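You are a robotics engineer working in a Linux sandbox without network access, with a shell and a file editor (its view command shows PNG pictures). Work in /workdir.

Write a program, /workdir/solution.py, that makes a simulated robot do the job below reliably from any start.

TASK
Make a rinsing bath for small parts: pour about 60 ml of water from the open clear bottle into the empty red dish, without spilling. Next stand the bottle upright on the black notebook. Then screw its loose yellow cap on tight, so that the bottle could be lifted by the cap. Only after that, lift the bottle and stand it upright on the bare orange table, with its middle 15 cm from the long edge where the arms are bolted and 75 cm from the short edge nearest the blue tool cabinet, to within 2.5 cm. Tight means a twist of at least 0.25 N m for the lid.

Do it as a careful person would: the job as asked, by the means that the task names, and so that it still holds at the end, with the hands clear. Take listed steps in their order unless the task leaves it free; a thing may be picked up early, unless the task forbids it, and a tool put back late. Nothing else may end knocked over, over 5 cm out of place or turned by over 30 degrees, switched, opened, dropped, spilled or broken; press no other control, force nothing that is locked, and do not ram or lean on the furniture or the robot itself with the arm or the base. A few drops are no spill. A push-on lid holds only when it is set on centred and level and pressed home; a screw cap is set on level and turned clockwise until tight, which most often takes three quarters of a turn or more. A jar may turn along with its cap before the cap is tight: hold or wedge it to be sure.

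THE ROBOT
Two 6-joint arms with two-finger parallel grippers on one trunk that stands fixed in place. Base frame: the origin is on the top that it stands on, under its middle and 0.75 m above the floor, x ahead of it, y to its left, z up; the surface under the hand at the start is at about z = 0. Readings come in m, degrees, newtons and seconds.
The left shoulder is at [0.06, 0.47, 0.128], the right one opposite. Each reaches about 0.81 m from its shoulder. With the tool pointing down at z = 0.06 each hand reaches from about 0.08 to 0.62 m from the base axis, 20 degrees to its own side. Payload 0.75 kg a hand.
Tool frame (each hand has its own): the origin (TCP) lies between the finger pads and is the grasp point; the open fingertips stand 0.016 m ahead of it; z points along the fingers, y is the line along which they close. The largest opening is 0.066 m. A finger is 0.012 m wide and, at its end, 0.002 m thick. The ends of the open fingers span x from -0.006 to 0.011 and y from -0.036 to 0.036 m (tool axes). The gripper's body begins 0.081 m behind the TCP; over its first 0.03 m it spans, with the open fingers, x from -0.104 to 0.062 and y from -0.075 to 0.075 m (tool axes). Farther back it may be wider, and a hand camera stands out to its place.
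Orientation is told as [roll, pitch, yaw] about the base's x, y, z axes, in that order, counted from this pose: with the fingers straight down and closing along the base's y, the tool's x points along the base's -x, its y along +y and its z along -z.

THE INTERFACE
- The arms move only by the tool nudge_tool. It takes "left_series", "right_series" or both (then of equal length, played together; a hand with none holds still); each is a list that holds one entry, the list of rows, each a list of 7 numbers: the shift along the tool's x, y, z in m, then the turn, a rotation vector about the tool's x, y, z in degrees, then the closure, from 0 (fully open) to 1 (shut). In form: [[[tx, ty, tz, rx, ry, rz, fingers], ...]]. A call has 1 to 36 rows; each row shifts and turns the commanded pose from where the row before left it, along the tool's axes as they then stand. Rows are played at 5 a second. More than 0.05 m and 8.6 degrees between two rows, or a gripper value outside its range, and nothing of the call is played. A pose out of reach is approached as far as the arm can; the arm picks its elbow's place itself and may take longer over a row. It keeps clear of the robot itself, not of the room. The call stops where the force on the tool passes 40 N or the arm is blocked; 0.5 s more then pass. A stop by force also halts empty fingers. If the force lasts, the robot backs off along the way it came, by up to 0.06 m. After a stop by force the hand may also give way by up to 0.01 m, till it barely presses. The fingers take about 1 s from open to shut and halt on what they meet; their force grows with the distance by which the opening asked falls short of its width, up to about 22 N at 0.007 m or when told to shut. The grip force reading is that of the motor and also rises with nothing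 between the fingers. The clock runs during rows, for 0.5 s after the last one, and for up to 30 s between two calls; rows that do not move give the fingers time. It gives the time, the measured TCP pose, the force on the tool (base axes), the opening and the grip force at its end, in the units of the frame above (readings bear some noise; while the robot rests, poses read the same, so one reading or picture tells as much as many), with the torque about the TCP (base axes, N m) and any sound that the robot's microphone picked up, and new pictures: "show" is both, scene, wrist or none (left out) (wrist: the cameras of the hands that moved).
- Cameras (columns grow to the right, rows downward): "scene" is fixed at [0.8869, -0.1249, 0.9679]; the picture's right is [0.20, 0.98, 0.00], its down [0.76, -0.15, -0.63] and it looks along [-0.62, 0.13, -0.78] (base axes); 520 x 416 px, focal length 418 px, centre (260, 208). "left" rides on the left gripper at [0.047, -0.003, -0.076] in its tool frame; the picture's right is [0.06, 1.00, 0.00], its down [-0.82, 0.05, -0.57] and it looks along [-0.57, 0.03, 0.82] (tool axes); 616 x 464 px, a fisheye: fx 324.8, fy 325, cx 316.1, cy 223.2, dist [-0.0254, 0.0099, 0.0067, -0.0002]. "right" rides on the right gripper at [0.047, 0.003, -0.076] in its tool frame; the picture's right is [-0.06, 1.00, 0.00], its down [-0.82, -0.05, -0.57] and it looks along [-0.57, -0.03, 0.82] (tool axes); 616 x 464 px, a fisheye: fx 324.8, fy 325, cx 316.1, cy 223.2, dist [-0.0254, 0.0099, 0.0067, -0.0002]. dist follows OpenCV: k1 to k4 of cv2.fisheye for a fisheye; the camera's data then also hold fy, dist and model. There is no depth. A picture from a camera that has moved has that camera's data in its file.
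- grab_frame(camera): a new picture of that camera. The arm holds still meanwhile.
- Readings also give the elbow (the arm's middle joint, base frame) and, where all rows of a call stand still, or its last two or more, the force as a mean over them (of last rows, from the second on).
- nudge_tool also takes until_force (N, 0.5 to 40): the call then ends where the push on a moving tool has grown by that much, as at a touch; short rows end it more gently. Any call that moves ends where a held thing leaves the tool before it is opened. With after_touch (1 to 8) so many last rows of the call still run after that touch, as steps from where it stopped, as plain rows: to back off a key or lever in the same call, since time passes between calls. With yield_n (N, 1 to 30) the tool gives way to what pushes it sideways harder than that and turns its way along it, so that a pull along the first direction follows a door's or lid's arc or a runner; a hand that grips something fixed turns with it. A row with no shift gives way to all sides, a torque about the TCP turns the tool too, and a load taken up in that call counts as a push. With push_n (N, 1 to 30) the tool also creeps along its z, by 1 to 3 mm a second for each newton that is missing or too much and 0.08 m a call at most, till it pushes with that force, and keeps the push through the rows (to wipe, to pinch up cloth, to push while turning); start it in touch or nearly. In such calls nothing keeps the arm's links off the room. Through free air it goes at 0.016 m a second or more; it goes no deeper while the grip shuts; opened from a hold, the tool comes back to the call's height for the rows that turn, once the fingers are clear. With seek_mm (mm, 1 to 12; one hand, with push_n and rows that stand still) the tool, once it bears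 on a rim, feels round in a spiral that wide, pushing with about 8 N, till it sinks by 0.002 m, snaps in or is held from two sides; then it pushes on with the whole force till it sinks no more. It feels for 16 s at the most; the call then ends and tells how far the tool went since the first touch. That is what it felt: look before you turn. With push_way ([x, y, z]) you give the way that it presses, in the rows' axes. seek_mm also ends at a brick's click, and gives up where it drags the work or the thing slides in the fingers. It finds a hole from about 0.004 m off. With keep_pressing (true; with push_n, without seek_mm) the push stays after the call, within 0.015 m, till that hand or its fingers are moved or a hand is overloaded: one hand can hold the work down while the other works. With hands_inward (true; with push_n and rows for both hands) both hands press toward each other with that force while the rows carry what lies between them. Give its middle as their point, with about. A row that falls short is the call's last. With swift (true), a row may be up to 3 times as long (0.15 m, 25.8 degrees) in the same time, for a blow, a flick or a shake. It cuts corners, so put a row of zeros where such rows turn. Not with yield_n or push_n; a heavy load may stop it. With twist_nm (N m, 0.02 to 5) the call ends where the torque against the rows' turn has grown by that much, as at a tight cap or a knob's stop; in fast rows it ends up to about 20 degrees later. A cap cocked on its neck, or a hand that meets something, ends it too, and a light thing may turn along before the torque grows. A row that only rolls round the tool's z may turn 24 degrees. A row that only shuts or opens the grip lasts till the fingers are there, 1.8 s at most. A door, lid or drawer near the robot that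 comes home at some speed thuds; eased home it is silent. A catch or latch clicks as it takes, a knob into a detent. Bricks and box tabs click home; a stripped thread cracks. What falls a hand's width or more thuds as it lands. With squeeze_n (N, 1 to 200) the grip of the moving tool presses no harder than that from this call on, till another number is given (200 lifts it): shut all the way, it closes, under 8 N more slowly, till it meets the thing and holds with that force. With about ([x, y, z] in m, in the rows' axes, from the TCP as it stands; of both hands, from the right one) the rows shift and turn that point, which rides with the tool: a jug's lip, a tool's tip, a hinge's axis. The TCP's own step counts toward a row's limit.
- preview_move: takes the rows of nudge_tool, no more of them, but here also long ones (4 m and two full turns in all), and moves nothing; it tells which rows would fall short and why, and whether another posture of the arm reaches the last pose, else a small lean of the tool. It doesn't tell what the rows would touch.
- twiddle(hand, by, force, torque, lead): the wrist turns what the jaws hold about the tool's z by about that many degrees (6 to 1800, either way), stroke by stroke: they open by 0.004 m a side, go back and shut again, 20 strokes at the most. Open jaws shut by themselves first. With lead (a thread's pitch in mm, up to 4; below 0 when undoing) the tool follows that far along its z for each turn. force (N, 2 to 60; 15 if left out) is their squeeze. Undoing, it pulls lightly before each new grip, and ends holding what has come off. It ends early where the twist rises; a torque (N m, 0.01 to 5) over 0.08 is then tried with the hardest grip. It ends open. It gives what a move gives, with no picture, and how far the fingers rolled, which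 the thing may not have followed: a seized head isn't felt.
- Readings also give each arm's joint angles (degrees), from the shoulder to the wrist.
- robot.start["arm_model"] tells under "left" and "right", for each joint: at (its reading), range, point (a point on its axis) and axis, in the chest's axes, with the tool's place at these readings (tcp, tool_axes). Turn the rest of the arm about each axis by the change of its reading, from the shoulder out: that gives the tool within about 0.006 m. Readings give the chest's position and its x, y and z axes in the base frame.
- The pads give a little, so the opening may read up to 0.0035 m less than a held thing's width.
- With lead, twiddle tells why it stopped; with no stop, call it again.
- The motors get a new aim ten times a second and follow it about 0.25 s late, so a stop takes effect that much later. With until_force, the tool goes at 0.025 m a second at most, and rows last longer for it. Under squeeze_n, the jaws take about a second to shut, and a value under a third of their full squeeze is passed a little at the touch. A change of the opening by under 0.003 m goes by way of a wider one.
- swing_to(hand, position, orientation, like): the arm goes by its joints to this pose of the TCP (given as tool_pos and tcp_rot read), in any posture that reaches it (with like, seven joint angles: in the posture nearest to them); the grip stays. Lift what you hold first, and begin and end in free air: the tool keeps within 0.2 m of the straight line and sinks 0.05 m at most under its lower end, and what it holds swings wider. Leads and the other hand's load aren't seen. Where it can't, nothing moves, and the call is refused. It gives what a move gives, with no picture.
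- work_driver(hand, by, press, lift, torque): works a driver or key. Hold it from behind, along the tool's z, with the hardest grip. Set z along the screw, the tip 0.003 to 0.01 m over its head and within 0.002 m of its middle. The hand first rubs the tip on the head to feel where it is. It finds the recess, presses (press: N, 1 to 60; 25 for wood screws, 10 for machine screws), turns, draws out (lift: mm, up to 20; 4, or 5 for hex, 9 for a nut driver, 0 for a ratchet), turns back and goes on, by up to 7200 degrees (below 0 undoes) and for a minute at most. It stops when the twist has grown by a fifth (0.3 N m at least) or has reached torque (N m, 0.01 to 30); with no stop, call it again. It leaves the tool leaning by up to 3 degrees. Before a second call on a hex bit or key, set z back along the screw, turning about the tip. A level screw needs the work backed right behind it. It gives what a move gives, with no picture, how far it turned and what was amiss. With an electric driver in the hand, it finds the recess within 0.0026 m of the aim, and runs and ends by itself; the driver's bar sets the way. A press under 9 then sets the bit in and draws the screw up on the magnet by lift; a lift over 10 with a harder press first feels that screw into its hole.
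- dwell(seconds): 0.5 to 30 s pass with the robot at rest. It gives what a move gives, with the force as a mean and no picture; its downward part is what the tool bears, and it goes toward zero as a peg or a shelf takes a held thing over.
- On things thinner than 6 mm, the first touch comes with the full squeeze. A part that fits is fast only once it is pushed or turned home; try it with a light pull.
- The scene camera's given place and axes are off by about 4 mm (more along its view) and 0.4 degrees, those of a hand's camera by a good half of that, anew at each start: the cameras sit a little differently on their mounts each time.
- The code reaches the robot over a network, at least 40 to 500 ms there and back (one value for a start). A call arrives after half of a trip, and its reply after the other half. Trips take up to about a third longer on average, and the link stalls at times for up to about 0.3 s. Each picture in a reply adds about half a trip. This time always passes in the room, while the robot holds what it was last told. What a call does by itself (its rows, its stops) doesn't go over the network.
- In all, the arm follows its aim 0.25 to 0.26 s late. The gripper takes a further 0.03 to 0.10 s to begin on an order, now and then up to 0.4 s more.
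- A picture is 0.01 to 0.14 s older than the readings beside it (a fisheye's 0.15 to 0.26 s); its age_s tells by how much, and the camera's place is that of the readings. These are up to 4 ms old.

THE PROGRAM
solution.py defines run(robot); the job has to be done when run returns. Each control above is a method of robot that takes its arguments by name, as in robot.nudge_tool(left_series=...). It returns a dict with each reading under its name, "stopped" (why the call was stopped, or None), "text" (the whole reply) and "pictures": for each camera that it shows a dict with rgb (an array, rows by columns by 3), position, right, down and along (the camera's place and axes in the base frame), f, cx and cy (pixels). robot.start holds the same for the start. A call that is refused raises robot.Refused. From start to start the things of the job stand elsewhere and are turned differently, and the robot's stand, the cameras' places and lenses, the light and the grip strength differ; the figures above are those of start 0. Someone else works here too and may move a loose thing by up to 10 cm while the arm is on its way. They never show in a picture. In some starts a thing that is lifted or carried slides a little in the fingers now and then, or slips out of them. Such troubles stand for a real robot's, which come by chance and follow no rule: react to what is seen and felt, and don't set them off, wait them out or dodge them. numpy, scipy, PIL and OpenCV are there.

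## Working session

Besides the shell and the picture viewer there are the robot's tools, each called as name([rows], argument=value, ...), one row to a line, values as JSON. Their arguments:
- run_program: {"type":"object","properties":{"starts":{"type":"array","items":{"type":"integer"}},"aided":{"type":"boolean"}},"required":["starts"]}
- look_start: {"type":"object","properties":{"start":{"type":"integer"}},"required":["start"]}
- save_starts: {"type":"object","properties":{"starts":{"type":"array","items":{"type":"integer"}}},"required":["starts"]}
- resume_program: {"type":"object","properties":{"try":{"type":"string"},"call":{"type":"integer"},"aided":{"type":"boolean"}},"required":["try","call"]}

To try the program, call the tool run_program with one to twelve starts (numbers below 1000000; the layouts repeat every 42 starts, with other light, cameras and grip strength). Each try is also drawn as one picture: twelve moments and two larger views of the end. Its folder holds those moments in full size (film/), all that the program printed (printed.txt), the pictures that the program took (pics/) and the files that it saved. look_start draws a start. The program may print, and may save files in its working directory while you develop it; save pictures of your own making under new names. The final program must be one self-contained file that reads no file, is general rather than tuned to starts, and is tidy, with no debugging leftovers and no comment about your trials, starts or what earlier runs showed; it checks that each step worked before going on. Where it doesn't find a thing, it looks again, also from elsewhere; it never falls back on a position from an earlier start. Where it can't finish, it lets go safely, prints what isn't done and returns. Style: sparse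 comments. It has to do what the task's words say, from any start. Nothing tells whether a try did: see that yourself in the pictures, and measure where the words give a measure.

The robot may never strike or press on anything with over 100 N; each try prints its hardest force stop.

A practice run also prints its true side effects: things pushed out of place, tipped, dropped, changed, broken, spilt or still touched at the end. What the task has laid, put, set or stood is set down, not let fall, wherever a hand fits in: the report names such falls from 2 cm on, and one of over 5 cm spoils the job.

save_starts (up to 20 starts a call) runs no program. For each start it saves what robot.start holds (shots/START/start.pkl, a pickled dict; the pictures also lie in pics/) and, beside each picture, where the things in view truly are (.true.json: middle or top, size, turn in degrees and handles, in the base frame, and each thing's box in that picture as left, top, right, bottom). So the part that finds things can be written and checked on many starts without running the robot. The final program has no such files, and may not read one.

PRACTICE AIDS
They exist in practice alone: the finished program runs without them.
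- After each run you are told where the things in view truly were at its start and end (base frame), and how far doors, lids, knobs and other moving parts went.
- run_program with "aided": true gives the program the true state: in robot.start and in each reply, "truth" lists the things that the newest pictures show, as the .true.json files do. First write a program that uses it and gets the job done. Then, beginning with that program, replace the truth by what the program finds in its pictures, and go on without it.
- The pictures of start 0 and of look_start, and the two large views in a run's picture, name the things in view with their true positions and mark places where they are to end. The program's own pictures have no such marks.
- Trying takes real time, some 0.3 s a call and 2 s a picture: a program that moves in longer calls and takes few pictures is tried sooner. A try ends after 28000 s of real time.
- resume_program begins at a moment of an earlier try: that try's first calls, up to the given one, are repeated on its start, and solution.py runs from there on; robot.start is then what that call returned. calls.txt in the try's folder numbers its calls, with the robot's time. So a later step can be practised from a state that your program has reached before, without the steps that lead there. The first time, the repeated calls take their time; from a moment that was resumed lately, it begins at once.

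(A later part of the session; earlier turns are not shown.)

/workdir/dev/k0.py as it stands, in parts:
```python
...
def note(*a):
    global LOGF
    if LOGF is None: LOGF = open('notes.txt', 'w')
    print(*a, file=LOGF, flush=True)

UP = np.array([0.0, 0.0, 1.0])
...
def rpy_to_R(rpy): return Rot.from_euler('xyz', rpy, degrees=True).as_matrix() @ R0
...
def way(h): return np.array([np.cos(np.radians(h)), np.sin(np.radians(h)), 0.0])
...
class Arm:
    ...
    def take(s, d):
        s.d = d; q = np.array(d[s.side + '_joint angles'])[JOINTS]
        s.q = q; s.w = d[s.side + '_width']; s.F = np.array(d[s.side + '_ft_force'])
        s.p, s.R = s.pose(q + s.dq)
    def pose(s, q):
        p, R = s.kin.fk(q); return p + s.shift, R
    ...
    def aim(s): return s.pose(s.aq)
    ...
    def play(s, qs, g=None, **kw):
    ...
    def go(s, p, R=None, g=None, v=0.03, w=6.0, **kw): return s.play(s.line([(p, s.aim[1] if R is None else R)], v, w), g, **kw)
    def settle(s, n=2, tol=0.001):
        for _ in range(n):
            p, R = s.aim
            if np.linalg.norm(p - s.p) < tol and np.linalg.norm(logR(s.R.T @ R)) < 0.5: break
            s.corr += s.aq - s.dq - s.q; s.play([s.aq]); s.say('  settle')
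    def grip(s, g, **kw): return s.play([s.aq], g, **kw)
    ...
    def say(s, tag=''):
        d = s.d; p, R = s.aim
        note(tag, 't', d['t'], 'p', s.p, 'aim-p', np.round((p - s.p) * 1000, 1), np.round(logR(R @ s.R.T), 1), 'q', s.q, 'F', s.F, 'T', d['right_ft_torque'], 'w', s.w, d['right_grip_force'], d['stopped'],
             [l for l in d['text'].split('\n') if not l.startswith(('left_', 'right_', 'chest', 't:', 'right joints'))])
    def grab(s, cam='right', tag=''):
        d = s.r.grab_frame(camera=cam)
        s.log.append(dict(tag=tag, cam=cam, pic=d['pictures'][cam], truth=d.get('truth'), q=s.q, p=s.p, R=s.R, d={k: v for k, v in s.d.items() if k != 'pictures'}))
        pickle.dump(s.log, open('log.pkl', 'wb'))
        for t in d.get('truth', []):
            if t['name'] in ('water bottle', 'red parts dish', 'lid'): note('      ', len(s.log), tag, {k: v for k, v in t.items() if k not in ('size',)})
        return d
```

View /workdir/dev/v.png

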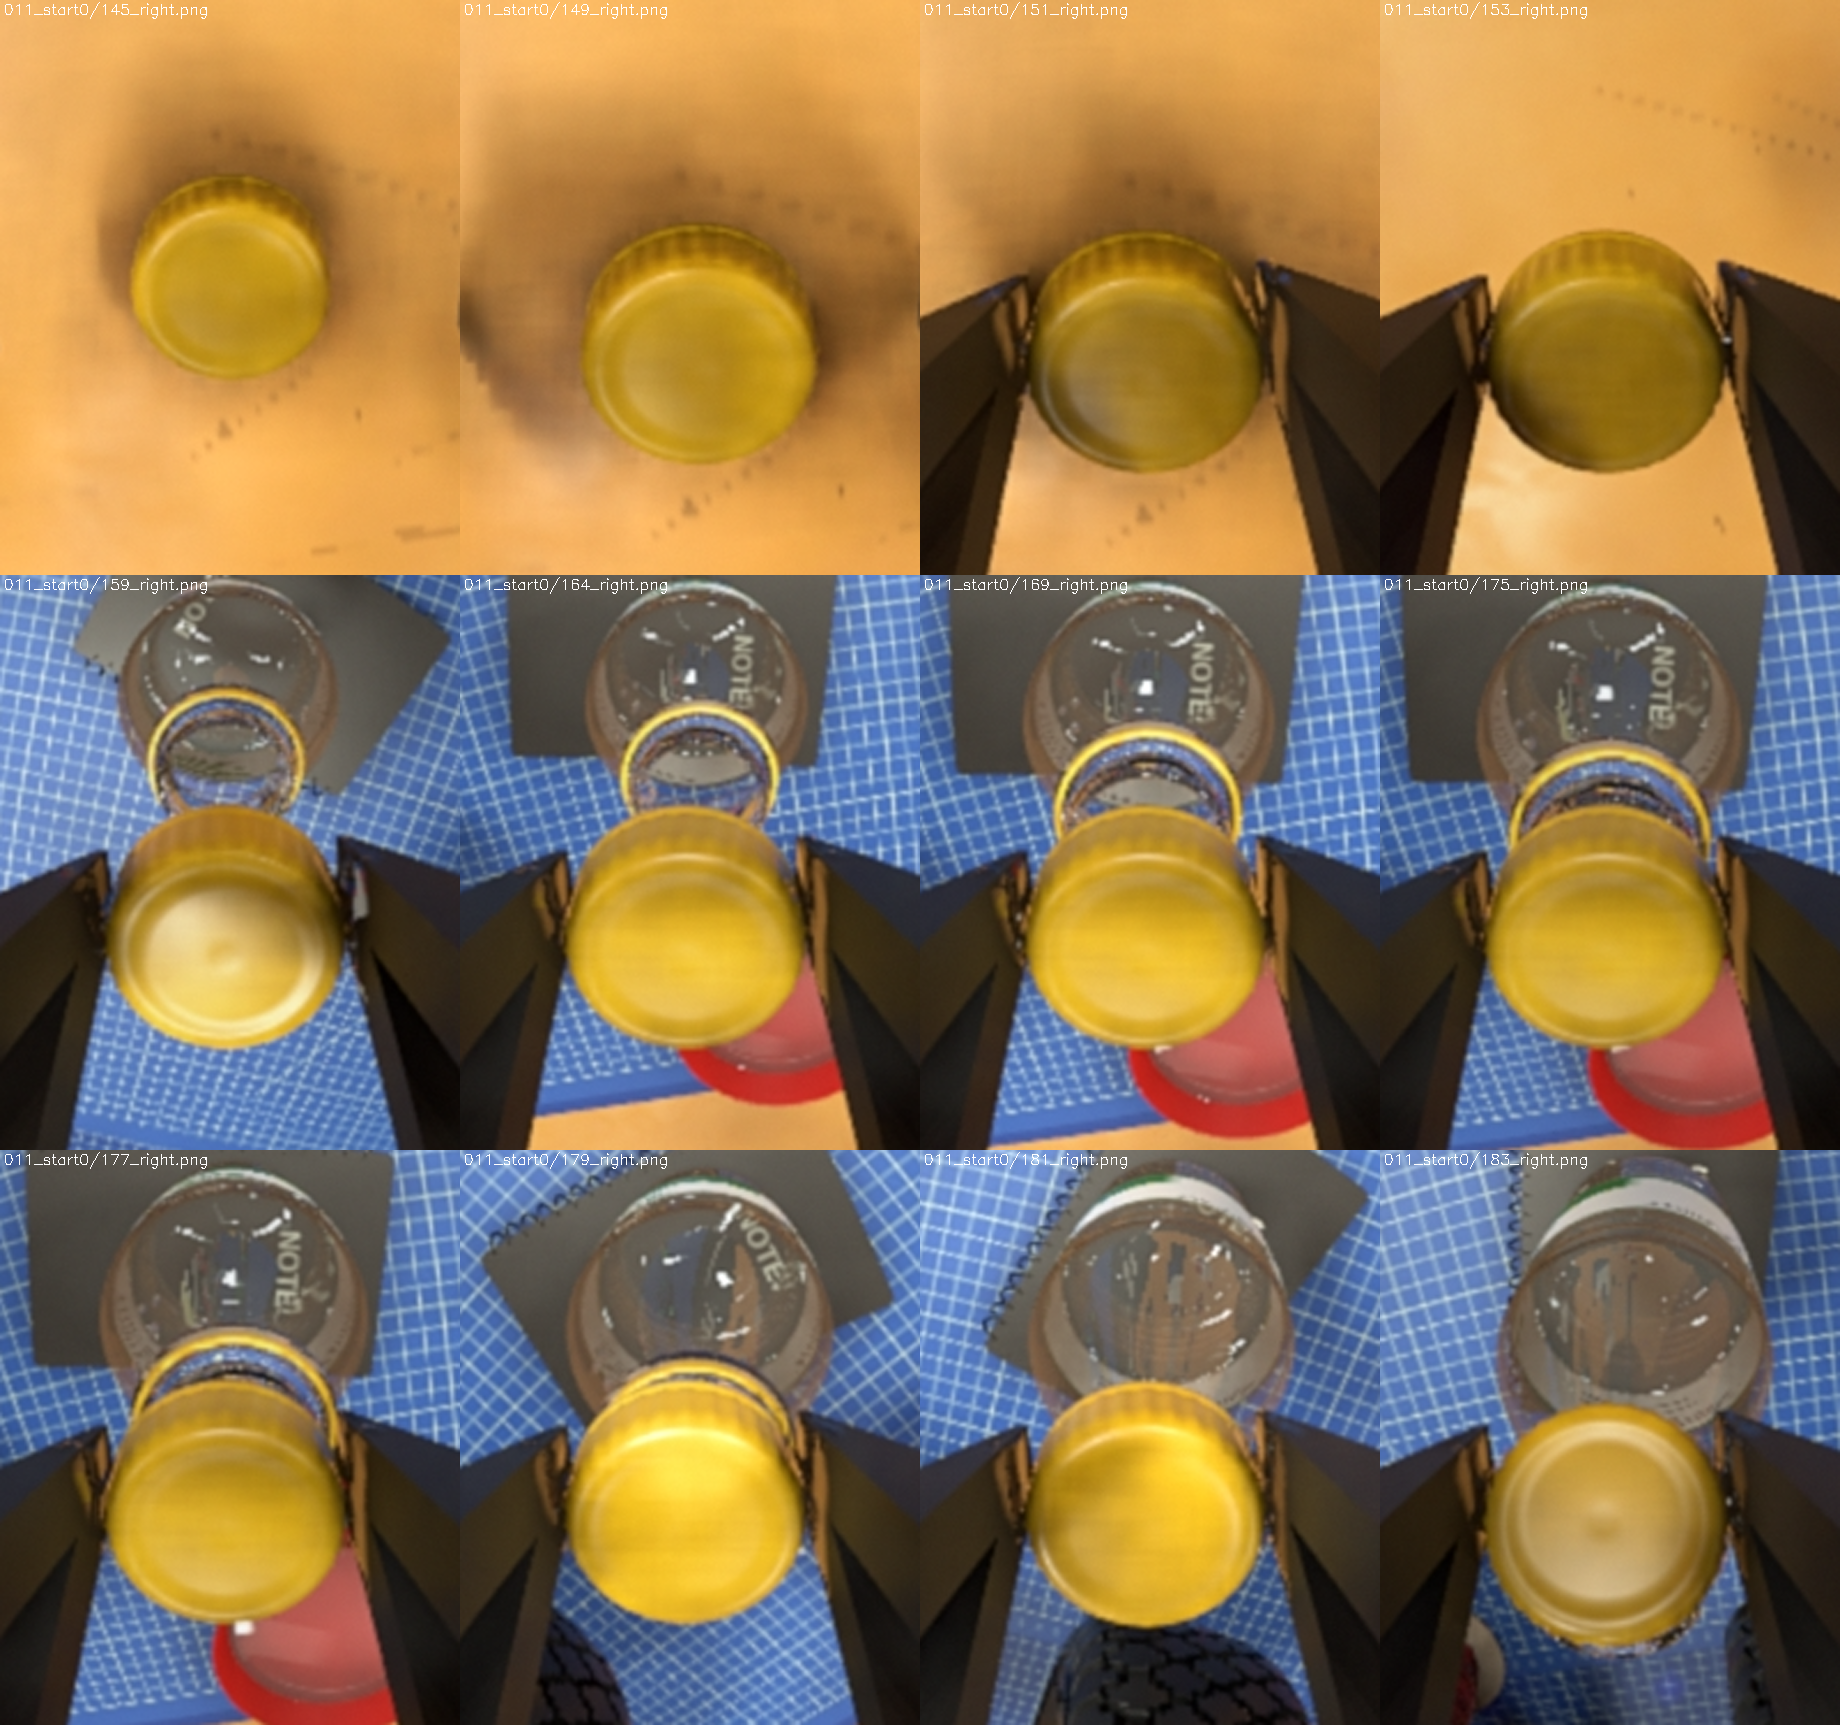

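```bash
cd /workdir; cat > dev/v0.py <<'EOF'

class View:
    """A picture with its camera's pose."""
    def __init__(s, pic, c=None, R=None):
        s.rgb = pic['rgb']; s.img = s.rgb.astype(np.float32)
        s.c = np.array(pic['position'], float) if c is None else c
        s.R = Rot.from_matrix(np.array([pic['right'], pic['down'], pic['along']], float).T).as_matrix() if R is None else R
        s.f = np.array([pic['f'], pic.get('fy', pic['f'])], float); s.pp = np.array([pic['cx'], pic['cy']], float)
        s.k = np.array(pic['dist'], float) if pic.get('model') == 'fisheye' else None
    def bend(s, t2): return 1 + t2 * (s.k[0] + t2 * (s.k[1] + t2 * (s.k[2] + t2 * s.k[3])))
    def pix(s, X):
        if s.k is None: return X[..., :2] / np.maximum(X[..., 2:], 1e-6) * s.f + s.pp
        r = np.hypot(X[..., 0], X[..., 1]) + 1e-12; t = np.arctan2(r, X[..., 2])
        return X[..., :2] * (t * s.bend(t * t) / r)[..., None] * s.f + s.pp
    def proj(s, P): return s.pix((np.asarray(P, float) - s.c) @ s.R)
    def local(s, uv):
        m = (np.asarray(uv, float) - s.pp) / s.f
        if s.k is None:
            v = np.concatenate([m, np.ones_like(m[..., :1])], -1); return v / np.linalg.norm(v, axis=-1, keepdims=True)
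        d = np.linalg.norm(m, axis=-1) + 1e-12; t = d.copy()
        for _ in range(8): t = d / s.bend(t * t)
        return np.concatenate([m * (np.sin(t) / d)[..., None], np.cos(t)[..., None]], -1)
    def ray(s, uv): return s.local(uv) @ s.R.T
    def hit(s, uv, z):
        r = s.ray(uv); return s.c + r * ((z - s.c[2]) / r[..., 2])[..., None]

def sample(img, uv):
    uv = np.asarray(uv, np.float32)
    out = cv2.remap(img, uv.reshape(-1, uv.shape[-2], 2), None, cv2.INTER_LINEAR, borderMode=cv2.BORDER_REPLICATE)
    return out.reshape(uv.shape[:-1] + img.shape[2:])

def circle(r, z=0.0, n=120):
    a = np.linspace(0, 2 * np.pi, n, endpoint=False)
    return np.stack([r * np.cos(a), r * np.sin(a), np.full(n, z)], -1)

def outline(view, centre, profile, frame=np.eye(3), n=60):
    """Silhouette of a convex solid of revolution: offsets from its centre and outward picture normals."""
    pts = np.vstack([circle(r, z) for r, z in profile]) @ frame.T
    out = circle(1.0, n=n)[:, :2]
    return pts[np.argmax(view.proj(centre + pts) @ out.T, axis=0)], out

def across(img, uv, normal, reach, step=0.5):
    t = np.arange(-reach, reach + 1e-6, step); side = normal[:, ::-1] * [1, -1]
    line = uv[:, None] + t[None, :, None] * normal[:, None]
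    return t, sum(sample(img, line + k * side[:, None]) for k in (-1, 0, 1)) / 3

def peak(t, score):
    i = np.clip(np.argmax(score, 1), 1, len(t) - 2); k = np.arange(len(score))
    a, b, c = score[k, i - 1], score[k, i], score[k, i + 1]
    ok = (b >= a) & (b >= c)
    return t[i] + (t[1] - t[0]) * np.clip(0.5 * (a - c) / np.minimum(a - 2 * b + c, -1e-9), -1, 1), b * ok

def solve(residual, x, scale, rounds=6):
    """Robust Gauss-Newton."""
    x = np.array(x, float)
    for _ in range(rounds):
        r = residual(x)
        J = np.stack([(residual(x + 1e-5 * e) - r) / 1e-5 for e in np.eye(len(x))], 1)
        w = 1 / (1 + (r / scale) ** 2)
        x -= np.linalg.lstsq(J * np.sqrt(w)[:, None], r * np.sqrt(w), rcond=None)[0]
    return x
EOF
cat > dev/t2.py <<'EOF'
exec(open('/workdir/dev/k0.py').read()); exec(open('/workdir/dev/v0.py').read())
from scipy.ndimage import gaussian_filter1d as g1
L=pickle.load(open('/workdir/runs/011_start0/log.pkl','rb'))
def mk(e):
    v=View(e['pic']); d=e['d']; p=np.array(d['right_tool_pos']); R=rpy_to_R(d['right_tcp_rot'])
    cm=R.T@(v.c-p); Rm=R.T@v.R
    return View(e['pic'],e['p']+e['R']@cm,e['R']@Rm)
CAP=[(0.0157,0.0),(0.0157,0.0113),(0.0152,0.0125),(0.014,0.013)]
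def yel(v):
    r,g,b=np.moveaxis(v.img+8,-1,0); return (np.minimum(r,1.2*g)-b)/(r+g+b)
def fit_cap(v,c,fixz=False):
    for reach in (12,6,3,3):
        off,out=outline(v,c,CAP); uv=v.proj(c+off)
        t,p=across(yel(v),uv,out,reach); s,st=peak(t,-g1(p,1.5,axis=1,order=1,mode='nearest')); ok=st>0.2*np.median(st)
        E=uv+s[:,None]*out
        res=lambda x:(((v.proj(x+off)-E)*out).sum(1))[ok]
        c=solve(res,c,0.7)
    return c,np.median(np.abs(res(c))),E
def fit_ring(v,c,capc,r=0.015):
    for reach in (10,6,3,3):
        off,out=outline(v,c,[(r,0)]); uv=v.proj(c+off)
        hide=np.zeros(v.img.shape[:2],np.float32)
        if capc is not None: cv2.fillConvexPoly(hide,np.int32(v.proj(capc+outline(v,capc,CAP)[0])),1); hide=cv2.dilate(hide,np.ones((9,9)))
        y=np.minimum(v.img[...,0],v.img[...,1])-v.img[...,2]
        t,p=across(y,uv,out,reach); s,st=peak(t,g1(p,2,axis=1,mode='nearest')); E=uv+s[:,None]*out
        ok=(st>40)&(sample(hide,E[None])[0]==0)
        res=lambda x:(((v.proj(x+off)-E)*out).sum(1))[ok]
        c=solve(res,c,0.7)
    return c,np.median(np.abs(res(c))),E[ok]
if __name__=='__main__':
  ims=[]
  for i,e in enumerate(L[:12]):
    v=mk(e); T={t['name']:t for t in e['truth']}
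    c0=np.array(T['lid']['centre'])-UP*0.0065
    c,m,E=fit_cap(v,c0)
    s=f"{e['tag']:9s} cap-true {np.round((c-c0)*1000,1)} in tool {np.round(e['R'].T@(c-e['p'])*1000,1)} {m:.2f}"
    im=cv2.resize(v.rgb[40:290,215:415,::-1],None,fx=3,fy=3,interpolation=cv2.INTER_CUBIC).copy()
    if 5<=i<10:
        b0=np.array(T['water bottle']['centre'])+UP*(0.2-0.1065); b,m,E2=fit_ring(v,b0,c); s+=f" ring-true {np.round((b-b0)*1000,1)} {m:.2f} n{len(E2)} cap-ring {np.round((c-b)*1000,1)}"; E=np.vstack([E,E2])
    for u in E: cv2.circle(im,tuple(np.int32((u-[215,40]+0.5)*3)),1,(0,0,255),-1)
    if i in(1,3,5,6,7,8): ims.append(im)
    print(s)
  cv2.imwrite('/workdir/dev/v.png',np.vstack([np.hstack(ims[:3]),np.hstack(ims[3:])]))
EOF
python dev/t2.py
```

```text
cap far   cap-true [1.1 2.6 1.1] in tool [-4.2 -1.8 96.6] 0.18
cap near  cap-true [ 0.5  2.6 -0.3] in tool [-2.  -0.4 40.1] 0.30
cap at    cap-true [ 0.2  3.2 -0.2] in tool [-3.2  1.2 18.7] 0.31
shut      cap-true [-0.1  2.5 -1. ] in tool [-3.6 -1.  17.8] 0.56
lifted    cap-true [0.1 2.4 0.3] in tool [-4.3 -1.4 16.9] 0.42
over      cap-true [ 0.1 -2.   0.7] in tool [-3.5 -0.3 17.1] 0.27 ring-true [-0.2 -2.2  3.3] 0.11 n39 cap-ring [ 5.3  2.2 51.4]
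over      cap-true [-1.9  0.1  0.5] in tool [-3.4 -1.4 16.8] 0.30 ring-true [-0.2  0.4  3.3] 0.14 n38 cap-ring [-1.7  2.7 50.2]
near      cap-true [-1.6  0.4  0.6] in tool [-3.3 -1.6 17.3] 0.40 ring-true [-0.1  0.4  3.7] 0.10 n32 cap-ring [-4.5  1.  23.9]
nearer    cap-true [-0.5  0.   0.4] in tool [-3.  -1.3 16.7] 0.44 ring-true [ 0.1 -0.3  3.9] 0.14 n25 cap-ring [-3.6  1.3 13.5]
push      cap-true [0.1 0.7 1.2] in tool [-2.6 -1.6 16.7] 0.46 ring-true [ 1.1 -0.   4.2] 0.07 n23 cap-ring [-3.   1.7 10. ]
turn      cap-true [0.4 0.2 0.1] in tool [-3.6 -1.4 17.2] 0.34
turn      cap-true [1.  0.4 0.6] in tool [-3.4 -1.  16.5] 0.48
```

View /workdir/dev/v.png

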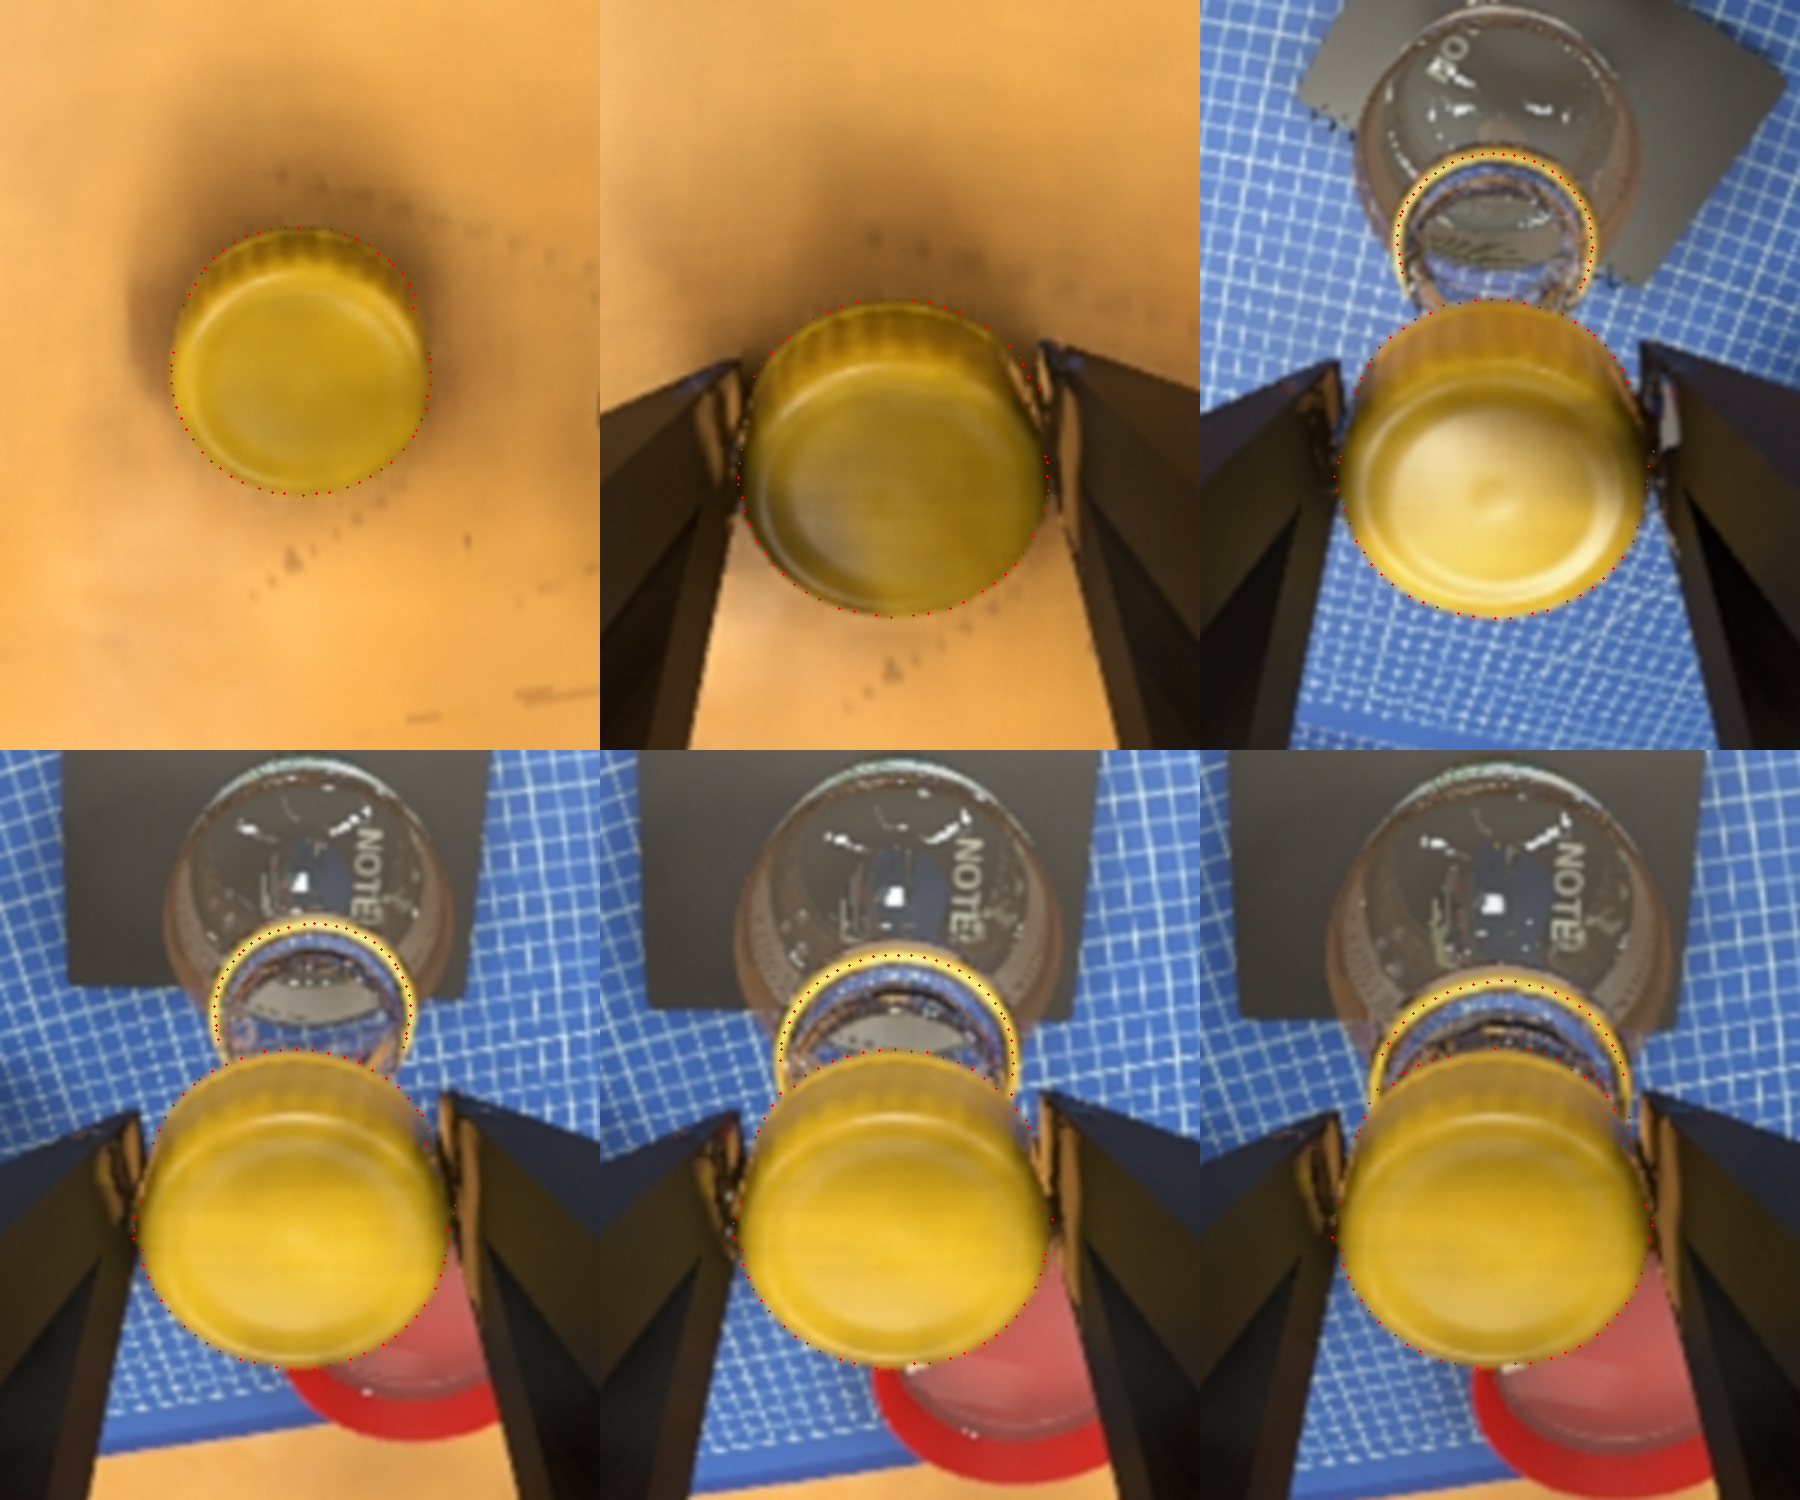

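```bash
cd /workdir; cat > dev/x0.py <<'EOF'

from scipy.ndimage import gaussian_filter1d as g1
def mk(e):
    v=View(e['pic']); d=e['d']; p=np.array(d['right_tool_pos']); R=rpy_to_R(d['right_tcp_rot'])
    cm=R.T@(v.c-p); Rm=R.T@v.R
    return View(e['pic'],e['p']+e['R']@cm,e['R']@Rm)
CAP=[(0.0157,0.0),(0.0157,0.0113),(0.0152,0.0125),(0.014,0.013)]
def yel(v):
    r,g,b=np.moveaxis(v.img+8,-1,0); return (np.minimum(r,1.2*g)-b)/(r+g+b)
def fit_cap(v,c,fixz=False):
    for reach in (12,6,3,3):
        off,out=outline(v,c,CAP); uv=v.proj(c+off)
        t,p=across(yel(v),uv,out,reach); s,st=peak(t,-g1(p,1.5,axis=1,order=1,mode='nearest')); ok=st>0.2*np.median(st)
        E=uv+s[:,None]*out
        res=lambda x:(((v.proj(x+off)-E)*out).sum(1))[ok]
        c=solve(res,c,0.7)
    return c,np.median(np.abs(res(c))),E
def fit_ring(v,c,capc,r=0.015):
    for reach in (10,6,3,3):
        off,out=outline(v,c,[(r,0)]); uv=v.proj(c+off)
        hide=np.zeros(v.img.shape[:2],np.float32)
        if capc is not None: cv2.fillConvexPoly(hide,np.int32(v.proj(capc+outline(v,capc,CAP)[0])),1); hide=cv2.dilate(hide,np.ones((9,9)))
        y=np.minimum(v.img[...,0],v.img[...,1])-v.img[...,2]
        t,p=across(y,uv,out,reach); s,st=peak(t,g1(p,2,axis=1,mode='nearest')); E=uv+s[:,None]*out
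        ok=(st>40)&(sample(hide,E[None])[0]==0)
        res=lambda x:(((v.proj(x+off)-E)*out).sum(1))[ok]
        c=solve(res,c,0.7)
    return c,np.median(np.abs(res(c))),E[ok]
def look(a, tag, ring=True):
    T = {t['name']: t for t in a.grab(tag=tag)['truth']}; v = mk(a.log[-1])
    c = fit_cap(v, np.array(T['lid']['centre']) - UP * 0.0065)[0]
    b = fit_ring(v, np.array(T['water bottle']['centre']) + UP * (0.2035 - 0.1065), c)[0] if ring else c
    note('   ', tag, 'cap-ring', np.round((c - b) * 1000, 1), 'cap in tool', np.round(a.R.T @ (c - a.p) * 1000, 1))
    return c, b
EOF
cat > dev/exp7.py <<'EOF'

def run(robot):
    a = Arm(robot, [0, 0.25, -0.79, -0.24, 2.7, -0.96], [0.0059, -0.0012, -0.0018]); a.say('start')
    for want in ([0.0015, 0, 0], [0, 0.0015, 0], [0, -0.001, 0], [0, 0, 0]):
        want = np.array(want) + UP * 0.0125
        for k in range(5):
            c, b = look(a, 'align'); e = want - (c - b)
            if np.hypot(e[0], e[1]) < 0.0004 and abs(e[2]) < 0.002 and k: break
            q = a.solve(a.aim[0] + e, a.aim[1]); qb = a.solve(a.aim[0] + e + UP * 0.012 + way(110) * 0.008, a.aim[1])
            a.play([qb, qb, (qb + q) / 2, q]); a.say('moved')
        p = a.aim[0]
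        a.go(p - UP * 0.005, v=0.002); a.say('down5'); look(a, 'down5')
        a.go(p - UP * 0.009, v=0.002); a.say('down9'); a.grab(tag='down9')
        if np.any(want[:2]): a.go(p + UP * 0.002, v=0.003)
EOF
cat dev/k0.py dev/v0.py dev/x0.py dev/exp7.py > solution.py
cat > dev/notes.sh <<'EOF'
#!/bin/bash
grep -v "red parts dish" $1/notes.txt | sed "s/'name': //; s/, 'foot_top_z'.*\]//; s/'centre': //; s/  */ /g; s/None \[\]//" | awk '/^ [0-9]+ .*\{/{ if ($1==last) {sub(/^[^{]*/,""); printf "%s", $0} else {printf "\n%s", $0}; last=$1; next} {printf "\n%s", $0; last=""}' | cut -c1-${2:-230}
EOF
```

```text
(no output)
```

resume_program(try="runs/011_start0", call=144, aided=true)

```text
start 0: the program ran to its end; ended at 313 s after 59 calls; force stops 0; side effects: water/cap is still touched; picture: runs/012_start0/film.png
truly, at the start (base frame, m): water bottle middle [0.052, -0.217, 0.107], turned 144.0 degrees; red parts dish middle [0.252, -0.325, 0.023], turned -112.0 degrees; notebook middle [0.454, -0.299, 0.013], turned 166.0 degrees; table front strip top [0.04, 0.15, 0.0], turned -90.0 degrees; front port wheel middle [0.455, 0.376, 0.144], turned to -0.0 degrees (shut 0.0, open 360.0); mouse cord middle [0.387, 0.45, 0.006]; mouse scroll wheel middle [0.365, 0.244, 0.025], turned to 0.0 degrees (shut 0.0, open 360.0); rear port wheel middle [0.404, -0.09, 0.178], turned to -0.0 degrees (shut 0.0, open 360.0); lid middle [0.08, -0.3, 0.007], turned -90.0 degrees; pendant reverse key middle [0.306, 0.741, 0.033], slid to -0.0 (shut 0.0, open 0.002); pliers middle [0.29, -0.678, 0.008], turned -10.0 degrees; computer mouse middle [0.357, 0.213, 0.019], turned -106.0 degrees; small cutting mat middle [0.49, -0.276, 0.005], turned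 -89.0 degrees; pendant power knob middle [0.258, 0.764, 0.037], turned to 0.0 degrees (shut 0.0, open 90.0); pendant spin key middle [0.302, 0.77, 0.033], slid to -0.0 (shut 0.0, open 0.002); deck screw middle [0.609, 0.173, 0.347], turned -90.0 degrees
truly, at the end (base frame, m): water bottle middle [0.456, -0.314, 0.125], turned 94.0 degrees; red parts dish middle [0.252, -0.325, 0.023], turned -112.0 degrees; notebook middle [0.454, -0.299, 0.012], turned 166.0 degrees; table front strip top [0.04, 0.15, 0.0], turned -90.0 degrees; lid middle [0.459, -0.315, 0.238], turned -2.0 degrees; rear port wheel middle [0.404, -0.09, 0.178], turned to -0.0 degrees (shut 0.0, open 360.0); small cutting mat middle [0.49, -0.276, 0.005], turned -89.0 degrees; large cutting mat middle [0.625, -0.259, 0.002], turned -89.0 degrees; red wire spool middle [0.617, -0.097, 0.046], turned -90.0 degrees; deck screw middle [0.609, -0.012, 0.347], turned -90.0 degrees; short cross screwdriver middle [0.696, -0.527, 0.017], turned -2.0 degrees; medium flat screwdriver middle [0.71, -0.557, 0.017], turned -2.0 degrees; computer mouse middle [0.357, 0.213, 0.019], turned -106.0 degrees; red stop button middle [0.648, 0.003, 0.422], slid to 0.0 (shut 0.0, open 0.006)
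truly, parts that move: front port wheel turns from 0 (shut) to 360 (open) degrees: -0 at the start, -0 to -0 on the way, -0 at the end; mouse scroll wheel turns from 0 (shut) to 360 (open) degrees: 0 at the start, 0 to 0 on the way, 0 at the end; rear port wheel turns from 0 (shut) to 360 (open) degrees: -0 at the start, -0 to -0 on the way, -0 at the end; pendant reverse key slides from 0 (shut) to 2 (open) mm: -0 at the start, -0 to -0 on the way, -0 at the end; pendant power knob turns from 0 (shut) to 90 (open) degrees: 0 at the start, 0 to 0 on the way, 0 at the end; pendant spin key slides from 0 (shut) to 2 (open) mm: -0 at the start, -0 to -0 on the way, -0 at the end; red stop button slides from 0 (shut) to 6 (open) mm: 0 at the start, 0 to 0 on the way, 0 at the end
  return _methods._mean(a, axis=axis, dtype=dtype,
  ret = ret.dtype.type(ret / rcount)
```

```bash
cd /workdir; dev/notes.sh runs/012_start0 200 | sed 's/ T \[.*//'
```

```text
start t 239.4 p [ 0.4574 -0.3127 0.2525] aim-p [0. 0. 0.] [0. 0. 0.] q [ 22.1 13. 68.4 0.1 96.6 -149. ] F [-8.8 -4.2 -8.4]
 1 align {'water bottle', [0.458, -0.312, 0.125], 'yaw': 94.0, 'tilt': 0}{'lid', [0.455, -0.311, 0.242], 'yaw': -1.0, 'tilt': 0}
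 align cap-ring [-3.6 1.4 13.4] cap in tool [-2.9 -1.7 16.7]
moved t 241.9 p [ 0.461 -0.3128 0.2569] aim-p [ 1.5 -1.2 -5.2] [-0.1 0.4 -0.1] q [ 21.9 13.6 66.7 0.1 97.3 -149.3] F [8.1 3.1 7.2]
 2 align {'water bottle', [0.458, -0.312, 0.125], 'yaw': 94.0, 'tilt': 0}{'lid', [0.459, -0.312, 0.245], 'yaw': -1.0, 'tilt': 0}
 align cap-ring [ 0.5 0.8 18.4] cap in tool [-2.7 -1.7 16.9]
moved t 244.3 p [ 0.4622 -0.3131 0.2512] aim-p [ 1.3 -1.7 -5.4] [-0.1 0.4 -0.1] q [ 21.8 13.6 67.8 0.1 96.2 -149.4] F [7.3 3.9 6.7]
 3 align {'water bottle', [0.458, -0.312, 0.125], 'yaw': 94.0, 'tilt': 0}{'lid', [0.46, -0.312, 0.24], 'yaw': -1.0, 'tilt': 0}
 align cap-ring [ 2.3 0.6 15.6] cap in tool [-3.5 -1.9 17.7]
moved t 246.8 p [ 0.4621 -0.3132 0.2498] aim-p [ 0.5 -2.1 -7.1] [-0.4 0.6 -0.1] q [ 21.7 13.3 68.5 0.3 95.5 -149.5] F [12.9 6.6 15.8]
 4 align {'water bottle', [0.459, -0.313, 0.126], 'yaw': 94.0, 'tilt': 0}{'lid', [0.46, -0.311, 0.239], 'yaw': 0.0, 'tilt': 1}
 align cap-ring [ 0.2 1.9 11.3] cap in tool [-3.1 -1.7 17.1]
moved t 249.3 p [ 0.4633 -0.3164 0.2521] aim-p [ 0.7 -0.9 -8.2] [-0.6 0.7 -0. ] q [ 21.2 13.2 68.2 0.4 95.7 -149.9] F [5. 2.8 6.5]
 5 align {'water bottle', [0.458, -0.312, 0.125], 'yaw': 94.0, 'tilt': 0}{'lid', [0.461, -0.315, 0.24], 'yaw': 0.0, 'tilt': 1}
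 align cap-ring [ 2. -2. 11.7] cap in tool [-3.7 -1.7 18.3]
moved t 251.9 p [ 0.4624 -0.3143 0.2526] aim-p [ 1.1 -0.9 -8. ] [-0.6 0.7 -0.1] q [ 21.5 13.2 68.1 0.4 95.8 -149.7] F [5.2 3. 7.4]
down5 t 253.5 p [ 0.4634 -0.3147 0.2484] aim-p [ 0. -0.5 -8.8] [-0.7 1. -0.1] q [ 21.4 13. 69.2 0.4 94.6 -149.8] F [13.1 4.7 17.3]
 6 down5 {'water bottle', [0.458, -0.312, 0.125], 'yaw': 94.0, 'tilt': 0}{'lid', [0.461, -0.313, 0.238], 'yaw': -1.0, 'tilt': 3}
 down5 cap-ring [ 4. -1. 11.4] cap in tool [-1.8 -1.4 15. ]
down9 t 255.5 p [ 0.4637 -0.3146 0.2486] aim-p [ -0.3 -0.6 -13. ] [-0.9 1.5 -0.1] q [ 21.4 12.7 69.6 0.4 94. -149.8] F [13. 4.5 19.2]
 7 down9 {'water bottle', [0.458, -0.312, 0.125], 'yaw': 94.0, 'tilt': 0}{'lid', [0.461, -0.313, 0.237], 'yaw': -1.0, 'tilt': 5}
 8 align {'water bottle', [0.458, -0.312, 0.125], 'yaw': 94.0, 'tilt': 0}{'lid', [0.459, -0.314, 0.241], 'yaw': -1.0, 'tilt': 5}
 align cap-ring [-0.7 -1.5 12.5] cap in tool [-3.7 -1.9 16.7]
moved t 260.6 p [ 0.4626 -0.3102 0.2556] aim-p [ 1.6 -2. -9. ] [-0.6 0.7 -0.1] q [ 22. 13.7 66.8 0.4 96.6 -149.2] F [5. 3.6 6.5]
 9 align {'water bottle', [0.458, -0.312, 0.125], 'yaw': 94.0, 'tilt': 0}{'lid', [0.461, -0.309, 0.244], 'yaw': -1.0, 'tilt': 5}
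 align cap-ring [ 2.1 3.5 18. ] cap in tool [-3.4 -1.7 16.7]
moved t 263.1 p [ 0.4618 -0.3106 0.2505] aim-p [ 0.3 -3.7 -9.4] [-0.8 1.1 -0.3] q [ 22. 13. 68.8 0.4 94.9 -149.4] F [12.9 7.4 17.3]
 10 align {'water bottle', [0.459, -0.313, 0.126], 'yaw': 94.0, 'tilt': 1}{'lid', [0.46, -0.309, 0.24], 'yaw': 0.0, 'tilt': 5}
 align cap-ring [-1.3 5.9 11.2] cap in tool [-3.6 -1.6 16.7]
moved t 265.6 p [ 0.4627 -0.3166 0.2505] aim-p [ 0.7 -2.1 -8.1] [-0.6 0.7 -0.1] q [ 21.2 13. 68.8 0.4 95.3 -150. ] F [4.4 3.6 7.7]
 11 align {'water bottle', [0.458, -0.312, 0.125], 'yaw': 94.0, 'tilt': 0}{'lid', [0.461, -0.316, 0.239], 'yaw': -1.0, 'tilt': 5}
 align cap-ring [-2.6 -1.2 0. ] cap in tool [-4.2 -1.7 17.4]
moved t 268.0 p [ 0.4657 -0.3146 0.2599] aim-p [ 0.2 -1.4 -5.1] [-0.5 0.4 -0.1] q [ 21.3 14.5 64.8 0.4 98.2 -149.8] F [7.4 3.7 6.7]
 12 align {'water bottle', [0.458, -0.312, 0.125], 'yaw': 94.0, 'tilt': 0}{'lid', [0.464, -0.313, 0.248], 'yaw': -1.0, 'tilt': 6}
 align cap-ring [ 7.7 -0.9 31.2] cap in tool [-3.8 -1.9 17. ]
moved t 270.6 p [ 0.4597 -0.3122 0.2494] aim-p [ -1.5 -1.4 -13.2] [-0.7 1.5 -0.1] q [ 22. 12.1 70.3 0.2 93.9 -149.2] F [13.4 5.3 17.8]
down5 t 272.1 p [ 0.4585 -0.3134 0.2492] aim-p [ -0.3 -0.2 -18. ] [-1.1 2.5 -0.1] q [ 21.9 11. 71.9 0.2 92.4 -149.3] F [12.4 4.2 22.9]
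 13 down5 {'water bottle', [0.456, -0.313, 0.126], 'yaw': 94.0, 'tilt': 1}{'lid', [0.456, -0.312, 0.238], 'yaw': -1.0, 'tilt': 4}
 down5 cap-ring [-1. 2.2 3.3] cap in tool [-4.1 -1.5 16.7]
down9 t 274.1 p [ 0.4588 -0.3133 0.2476] aim-p [ -0.6 -0.3 -20.4] [-1.2 2.7 -0.1] q [ 21.9 10.8 72.5 0.2 91.7 -149.3] F [12.1 4.6 25.1]
 14 down9 {'water bottle', [0.456, -0.313, 0.126], 'yaw': 94.0, 'tilt': 1}{'lid', [0.457, -0.312, 0.238], 'yaw': -1.0, 'tilt': 4}
 15 align {'water bottle', [0.455, -0.313, 0.126], 'yaw': 94.0, 'tilt': 2}{'lid', [0.454, -0.313, 0.238], 'yaw': -1.0, 'tilt': 5}
 align cap-ring [0.7 1.9 8.8] cap in tool [-3.7 -1.7 15.8]
moved t 279.1 p [ 0.4563 -0.3143 0.25 ] aim-p [ 1.2 -2.2 -8.1] [-0.5 0.9 -0.1] q [ 21.9 11.8 70.6 0.2 94.6 -149.3] F [8.5 4. 9.9]
 16 align {'water bottle', [0.457, -0.312, 0.126], 'yaw': 94.0, 'tilt': 0}{'lid', [0.454, -0.313, 0.24], 'yaw': -1.0, 'tilt': 6}
 align cap-ring [-2.5 0.2 11.9] cap in tool [-2.8 -1.5 15.2]
moved t 281.6 p [ 0.4579 -0.3165 0.2516] aim-p [ 2.1 -1.2 -9.1] [-0.6 0.9 -0.1] q [ 21.5 12. 70. 0.3 95. -149.7] F [3.8 1.9 6.1]
 17 align {'water bottle', [0.457, -0.312, 0.125], 'yaw': 94.0, 'tilt': 0}{'lid', [0.455, -0.315, 0.241], 'yaw': -1.0, 'tilt': 6}
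 align cap-ring [-3.3 -2.7 12.3] cap in tool [-4.1 -1.1 16.3]
moved t 284.2 p [ 0.4615 -0.3158 0.252 ] aim-p [ 1.8 -0.1 -9.3] [-0.5 0.9 -0. ] q [ 21.4 12.8 68.8 0.3 95.4 -149.7] F [5.3 1.9 7.2]
 18 align {'water bottle', [0.457, -0.312, 0.125], 'yaw': 94.0, 'tilt': 0}{'lid', [0.459, -0.314, 0.241], 'yaw': -1.0, 'tilt': 6}
 align cap-ring [ 0.4 -1.4 12.5] cap in tool [-3.5 -1.6 15.7]
moved t 286.7 p [ 0.4614 -0.3143 0.2505] aim-p [ 1.5 -1.3 -7.8] [-0.5 0.7 -0.1] q [ 21.6 13. 68.8 0.3 95.4 -149.6] F [6.3 3. 6.6]
 19 align {'water bottle', [0.457, -0.312, 0.125], 'yaw': 94.0, 'tilt': 0}{'lid', [0.459, -0.313, 0.239], 'yaw': -1.0, 'tilt': 6}
 align cap-ring [ 1.3 -1.1 14.1] cap in tool [-3.7 -0.9 17.4]
moved t 289.3 p [ 0.4609 -0.3145 0.2468] aim-p [ 0.7 -1. -5.8] [-0.4 0.4 -0.1] q [ 21.6 13. 69.5 0.3 95. -149.6] F [6.9 3.8 7. ]
down5 t 290.9 p [ 0.4616 -0.3135 0.2426] aim-p [-0. -2.1 -6.6] [-0.7 0.7 -0.3] q [ 21.6 12.8 70.6 0.5 93.7 -149.7] F [13.8 5.4 14.5]
 20 down5 {'water bottle', [0.459, -0.312, 0.126], 'yaw': 94.0, 'tilt': 0}{'lid', [0.459, -0.312, 0.232], 'yaw': -2.0, 'tilt': 0}
 down5 cap-ring [2.4 0.1 6.9] cap in tool [-0.6 -1.4 12.7]
down9 t 293.0 p [ 0.4611 -0.3137 0.2417] aim-p [ 0.5 -1.9 -9.7] [-0.8 0.9 -0.3] q [ 21.6 12.5 71.2 0.5 93.2 -149.7] F [12.2 3.3 16.8]
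 21 down9 {'water bottle', [0.458, -0.313, 0.125], 'yaw': 94.0, 'tilt': 0}{'lid', [0.459, -0.312, 0.232], 'yaw': -2.0, 'tilt': 0}
 22 align {'water bottle', [0.456, -0.313, 0.126], 'yaw': 94.0, 'tilt': 0}{'lid', [0.457, -0.313, 0.237], 'yaw': -2.0, 'tilt': 0}
 align cap-ring [-0.3 0.5 8.9] cap in tool [-4.1 -1.4 16.4]
moved t 297.9 p [ 0.4597 -0.3134 0.2553] aim-p [ 2.2 -2.6 -8.7] [-0.7 0.6 -0.2] q [ 21.7 12.9 68. 0.5 96.3 -149.5] F [5.2 2.1 6.6]
 23 align {'water bottle', [0.456, -0.314, 0.125], 'yaw': 94.0, 'tilt': 0}{'lid', [0.458, -0.312, 0.244], 'yaw': -2.0, 'tilt': 0}
 align cap-ring [ 0.7 1.3 16. ] cap in tool [-3.3 -1.2 16.4]
moved t 300.4 p [ 0.4602 -0.3148 0.2491] aim-p [ 1.1 -2.5 -6. ] [-0.6 0.3 -0.2] q [ 21.5 12.9 69.2 0.5 95.4 -149.7] F [11.2 5.6 13.1]
 24 align {'water bottle', [0.456, -0.314, 0.125], 'yaw': 94.0, 'tilt': 0}{'lid', [0.458, -0.313, 0.238], 'yaw': -2.0, 'tilt': 1}
 align cap-ring [ 1.3 0.5 12.7] cap in tool [-3.7 -1.3 16.5]
moved t 303.1 p [ 0.4591 -0.3148 0.2488] aim-p [ 0.8 -3. -5.9] [-0.5 0.4 -0.2] q [ 21.6 12.6 69.7 0.4 95.1 -149.7] F [14.4 6.3 13.9]
 25 align {'water bottle', [0.457, -0.314, 0.126], 'yaw': 94.0, 'tilt': 1}{'lid', [0.456, -0.313, 0.238], 'yaw': -2.0, 'tilt': 1}
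 align cap-ring [-1.1 1.7 11.2] cap in tool [-3.6 -1.3 16. ]
moved t 305.6 p [ 0.4591 -0.3172 0.2495] aim-p [ 1.9 -2.4 -5.4] [-0.5 0.4 -0.2] q [ 21.3 12.5 69.7 0.4 95.3 -150. ] F [7.5 2.6 6.9]
 26 align {'water bottle', [0.456, -0.314, 0.125], 'yaw': 94.0, 'tilt': 0}{'lid', [0.457, -0.316, 0.239], 'yaw': -2.0, 'tilt': 1}
 align cap-ring [-1. -1.8 7.8] cap in tool [-3.8 -1.5 16.3]
moved t 308.2 p [ 0.4602 -0.316 0.2556] aim-p [ 1.8 -1.7 -6.8] [-0.6 0.6 -0.2] q [ 21.4 12.8 68.1 0.4 96.3 -149.9] F [5. 2.1 6.9]
down5 t 309.8 p [ 0.4609 -0.3157 0.2509] aim-p [ 1.1 -2. -7.1] [-0.6 0.6 -0.2] q [ 21.4 12.8 69. 0.4 95.4 -149.9] F [6. 3.6 7.4]
 27 down5 {'water bottle', [0.456, -0.314, 0.125], 'yaw': 94.0, 'tilt': 0}{'lid', [0.458, -0.315, 0.24], 'yaw': -2.0, 'tilt': 0}
 down5 cap-ring [-10.7 2. -23.5] cap in tool [-4.1 -1.2 16.7]
down9 t 311.9 p [ 0.4607 -0.3158 0.2488] aim-p [ 1.3 -1.9 -9. ] [-0.6 0.7 -0.2] q [ 21.4 12.6 69.7 0.4 94.8 -149.9] F [13.5 5.7 17.4]
 28 down9 {'water bottle', [0.456, -0.314, 0.125], 'yaw': 94.0, 'tilt': 0}{'lid', [0.459, -0.315, 0.238], 'yaw': -2.0, 'tilt': 0}
```

```bash
cd /workdir; grep -E " 29[0-4]\.[0-9] s" runs/012_start0/calls.txt; cat > dev/exp8.py <<'EOF'

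def run(robot):
    a = Arm(robot, [0, 0.25, -0.79, -0.24, 2.7, -0.96], [0.0059, -0.0012, -0.0018]); a.say('start')
    a.grip(0.35); a.say('open')
    a.go(a.aim[0] + UP * 0.012, v=0.004); a.settle()
    AX = np.array([-0.0008, -0.0014, 0.0155])
    for k in range(4):
        c, b = look(a, 'centre', False); e = c - a.p - a.R @ AX
        if np.linalg.norm(e) < 0.0007: break
        q = a.solve(a.aim[0] + e, a.aim[1]); qb = a.solve(a.aim[0] + e + UP * 0.012 + way(110) * 0.004, a.aim[1])
        a.play([qb, qb, (qb + q) / 2, q]); a.say('moved')
    a.grip(1); a.say('shut'); look(a, 'shut', False); z0 = a.p[2]
    for k in range(10):
        d = robot.nudge_tool(right_series=[[[0, 0, 0, 0, 0, 6, 1]] * 5], push_n=5, twist_nm=0.35); a.take(d); a.say(f'turn {k}'); a.grab(tag='turn')
        if a.p[2] < z0 - 0.009: break
EOF
cat dev/k0.py dev/v0.py dev/x0.py dev/exp8.py > solution.py
```

```text
185 290.9 s nudge_tool
186 291.3 s grab_frame
187 293.0 s nudge_tool
188 293.4 s grab_frame
```

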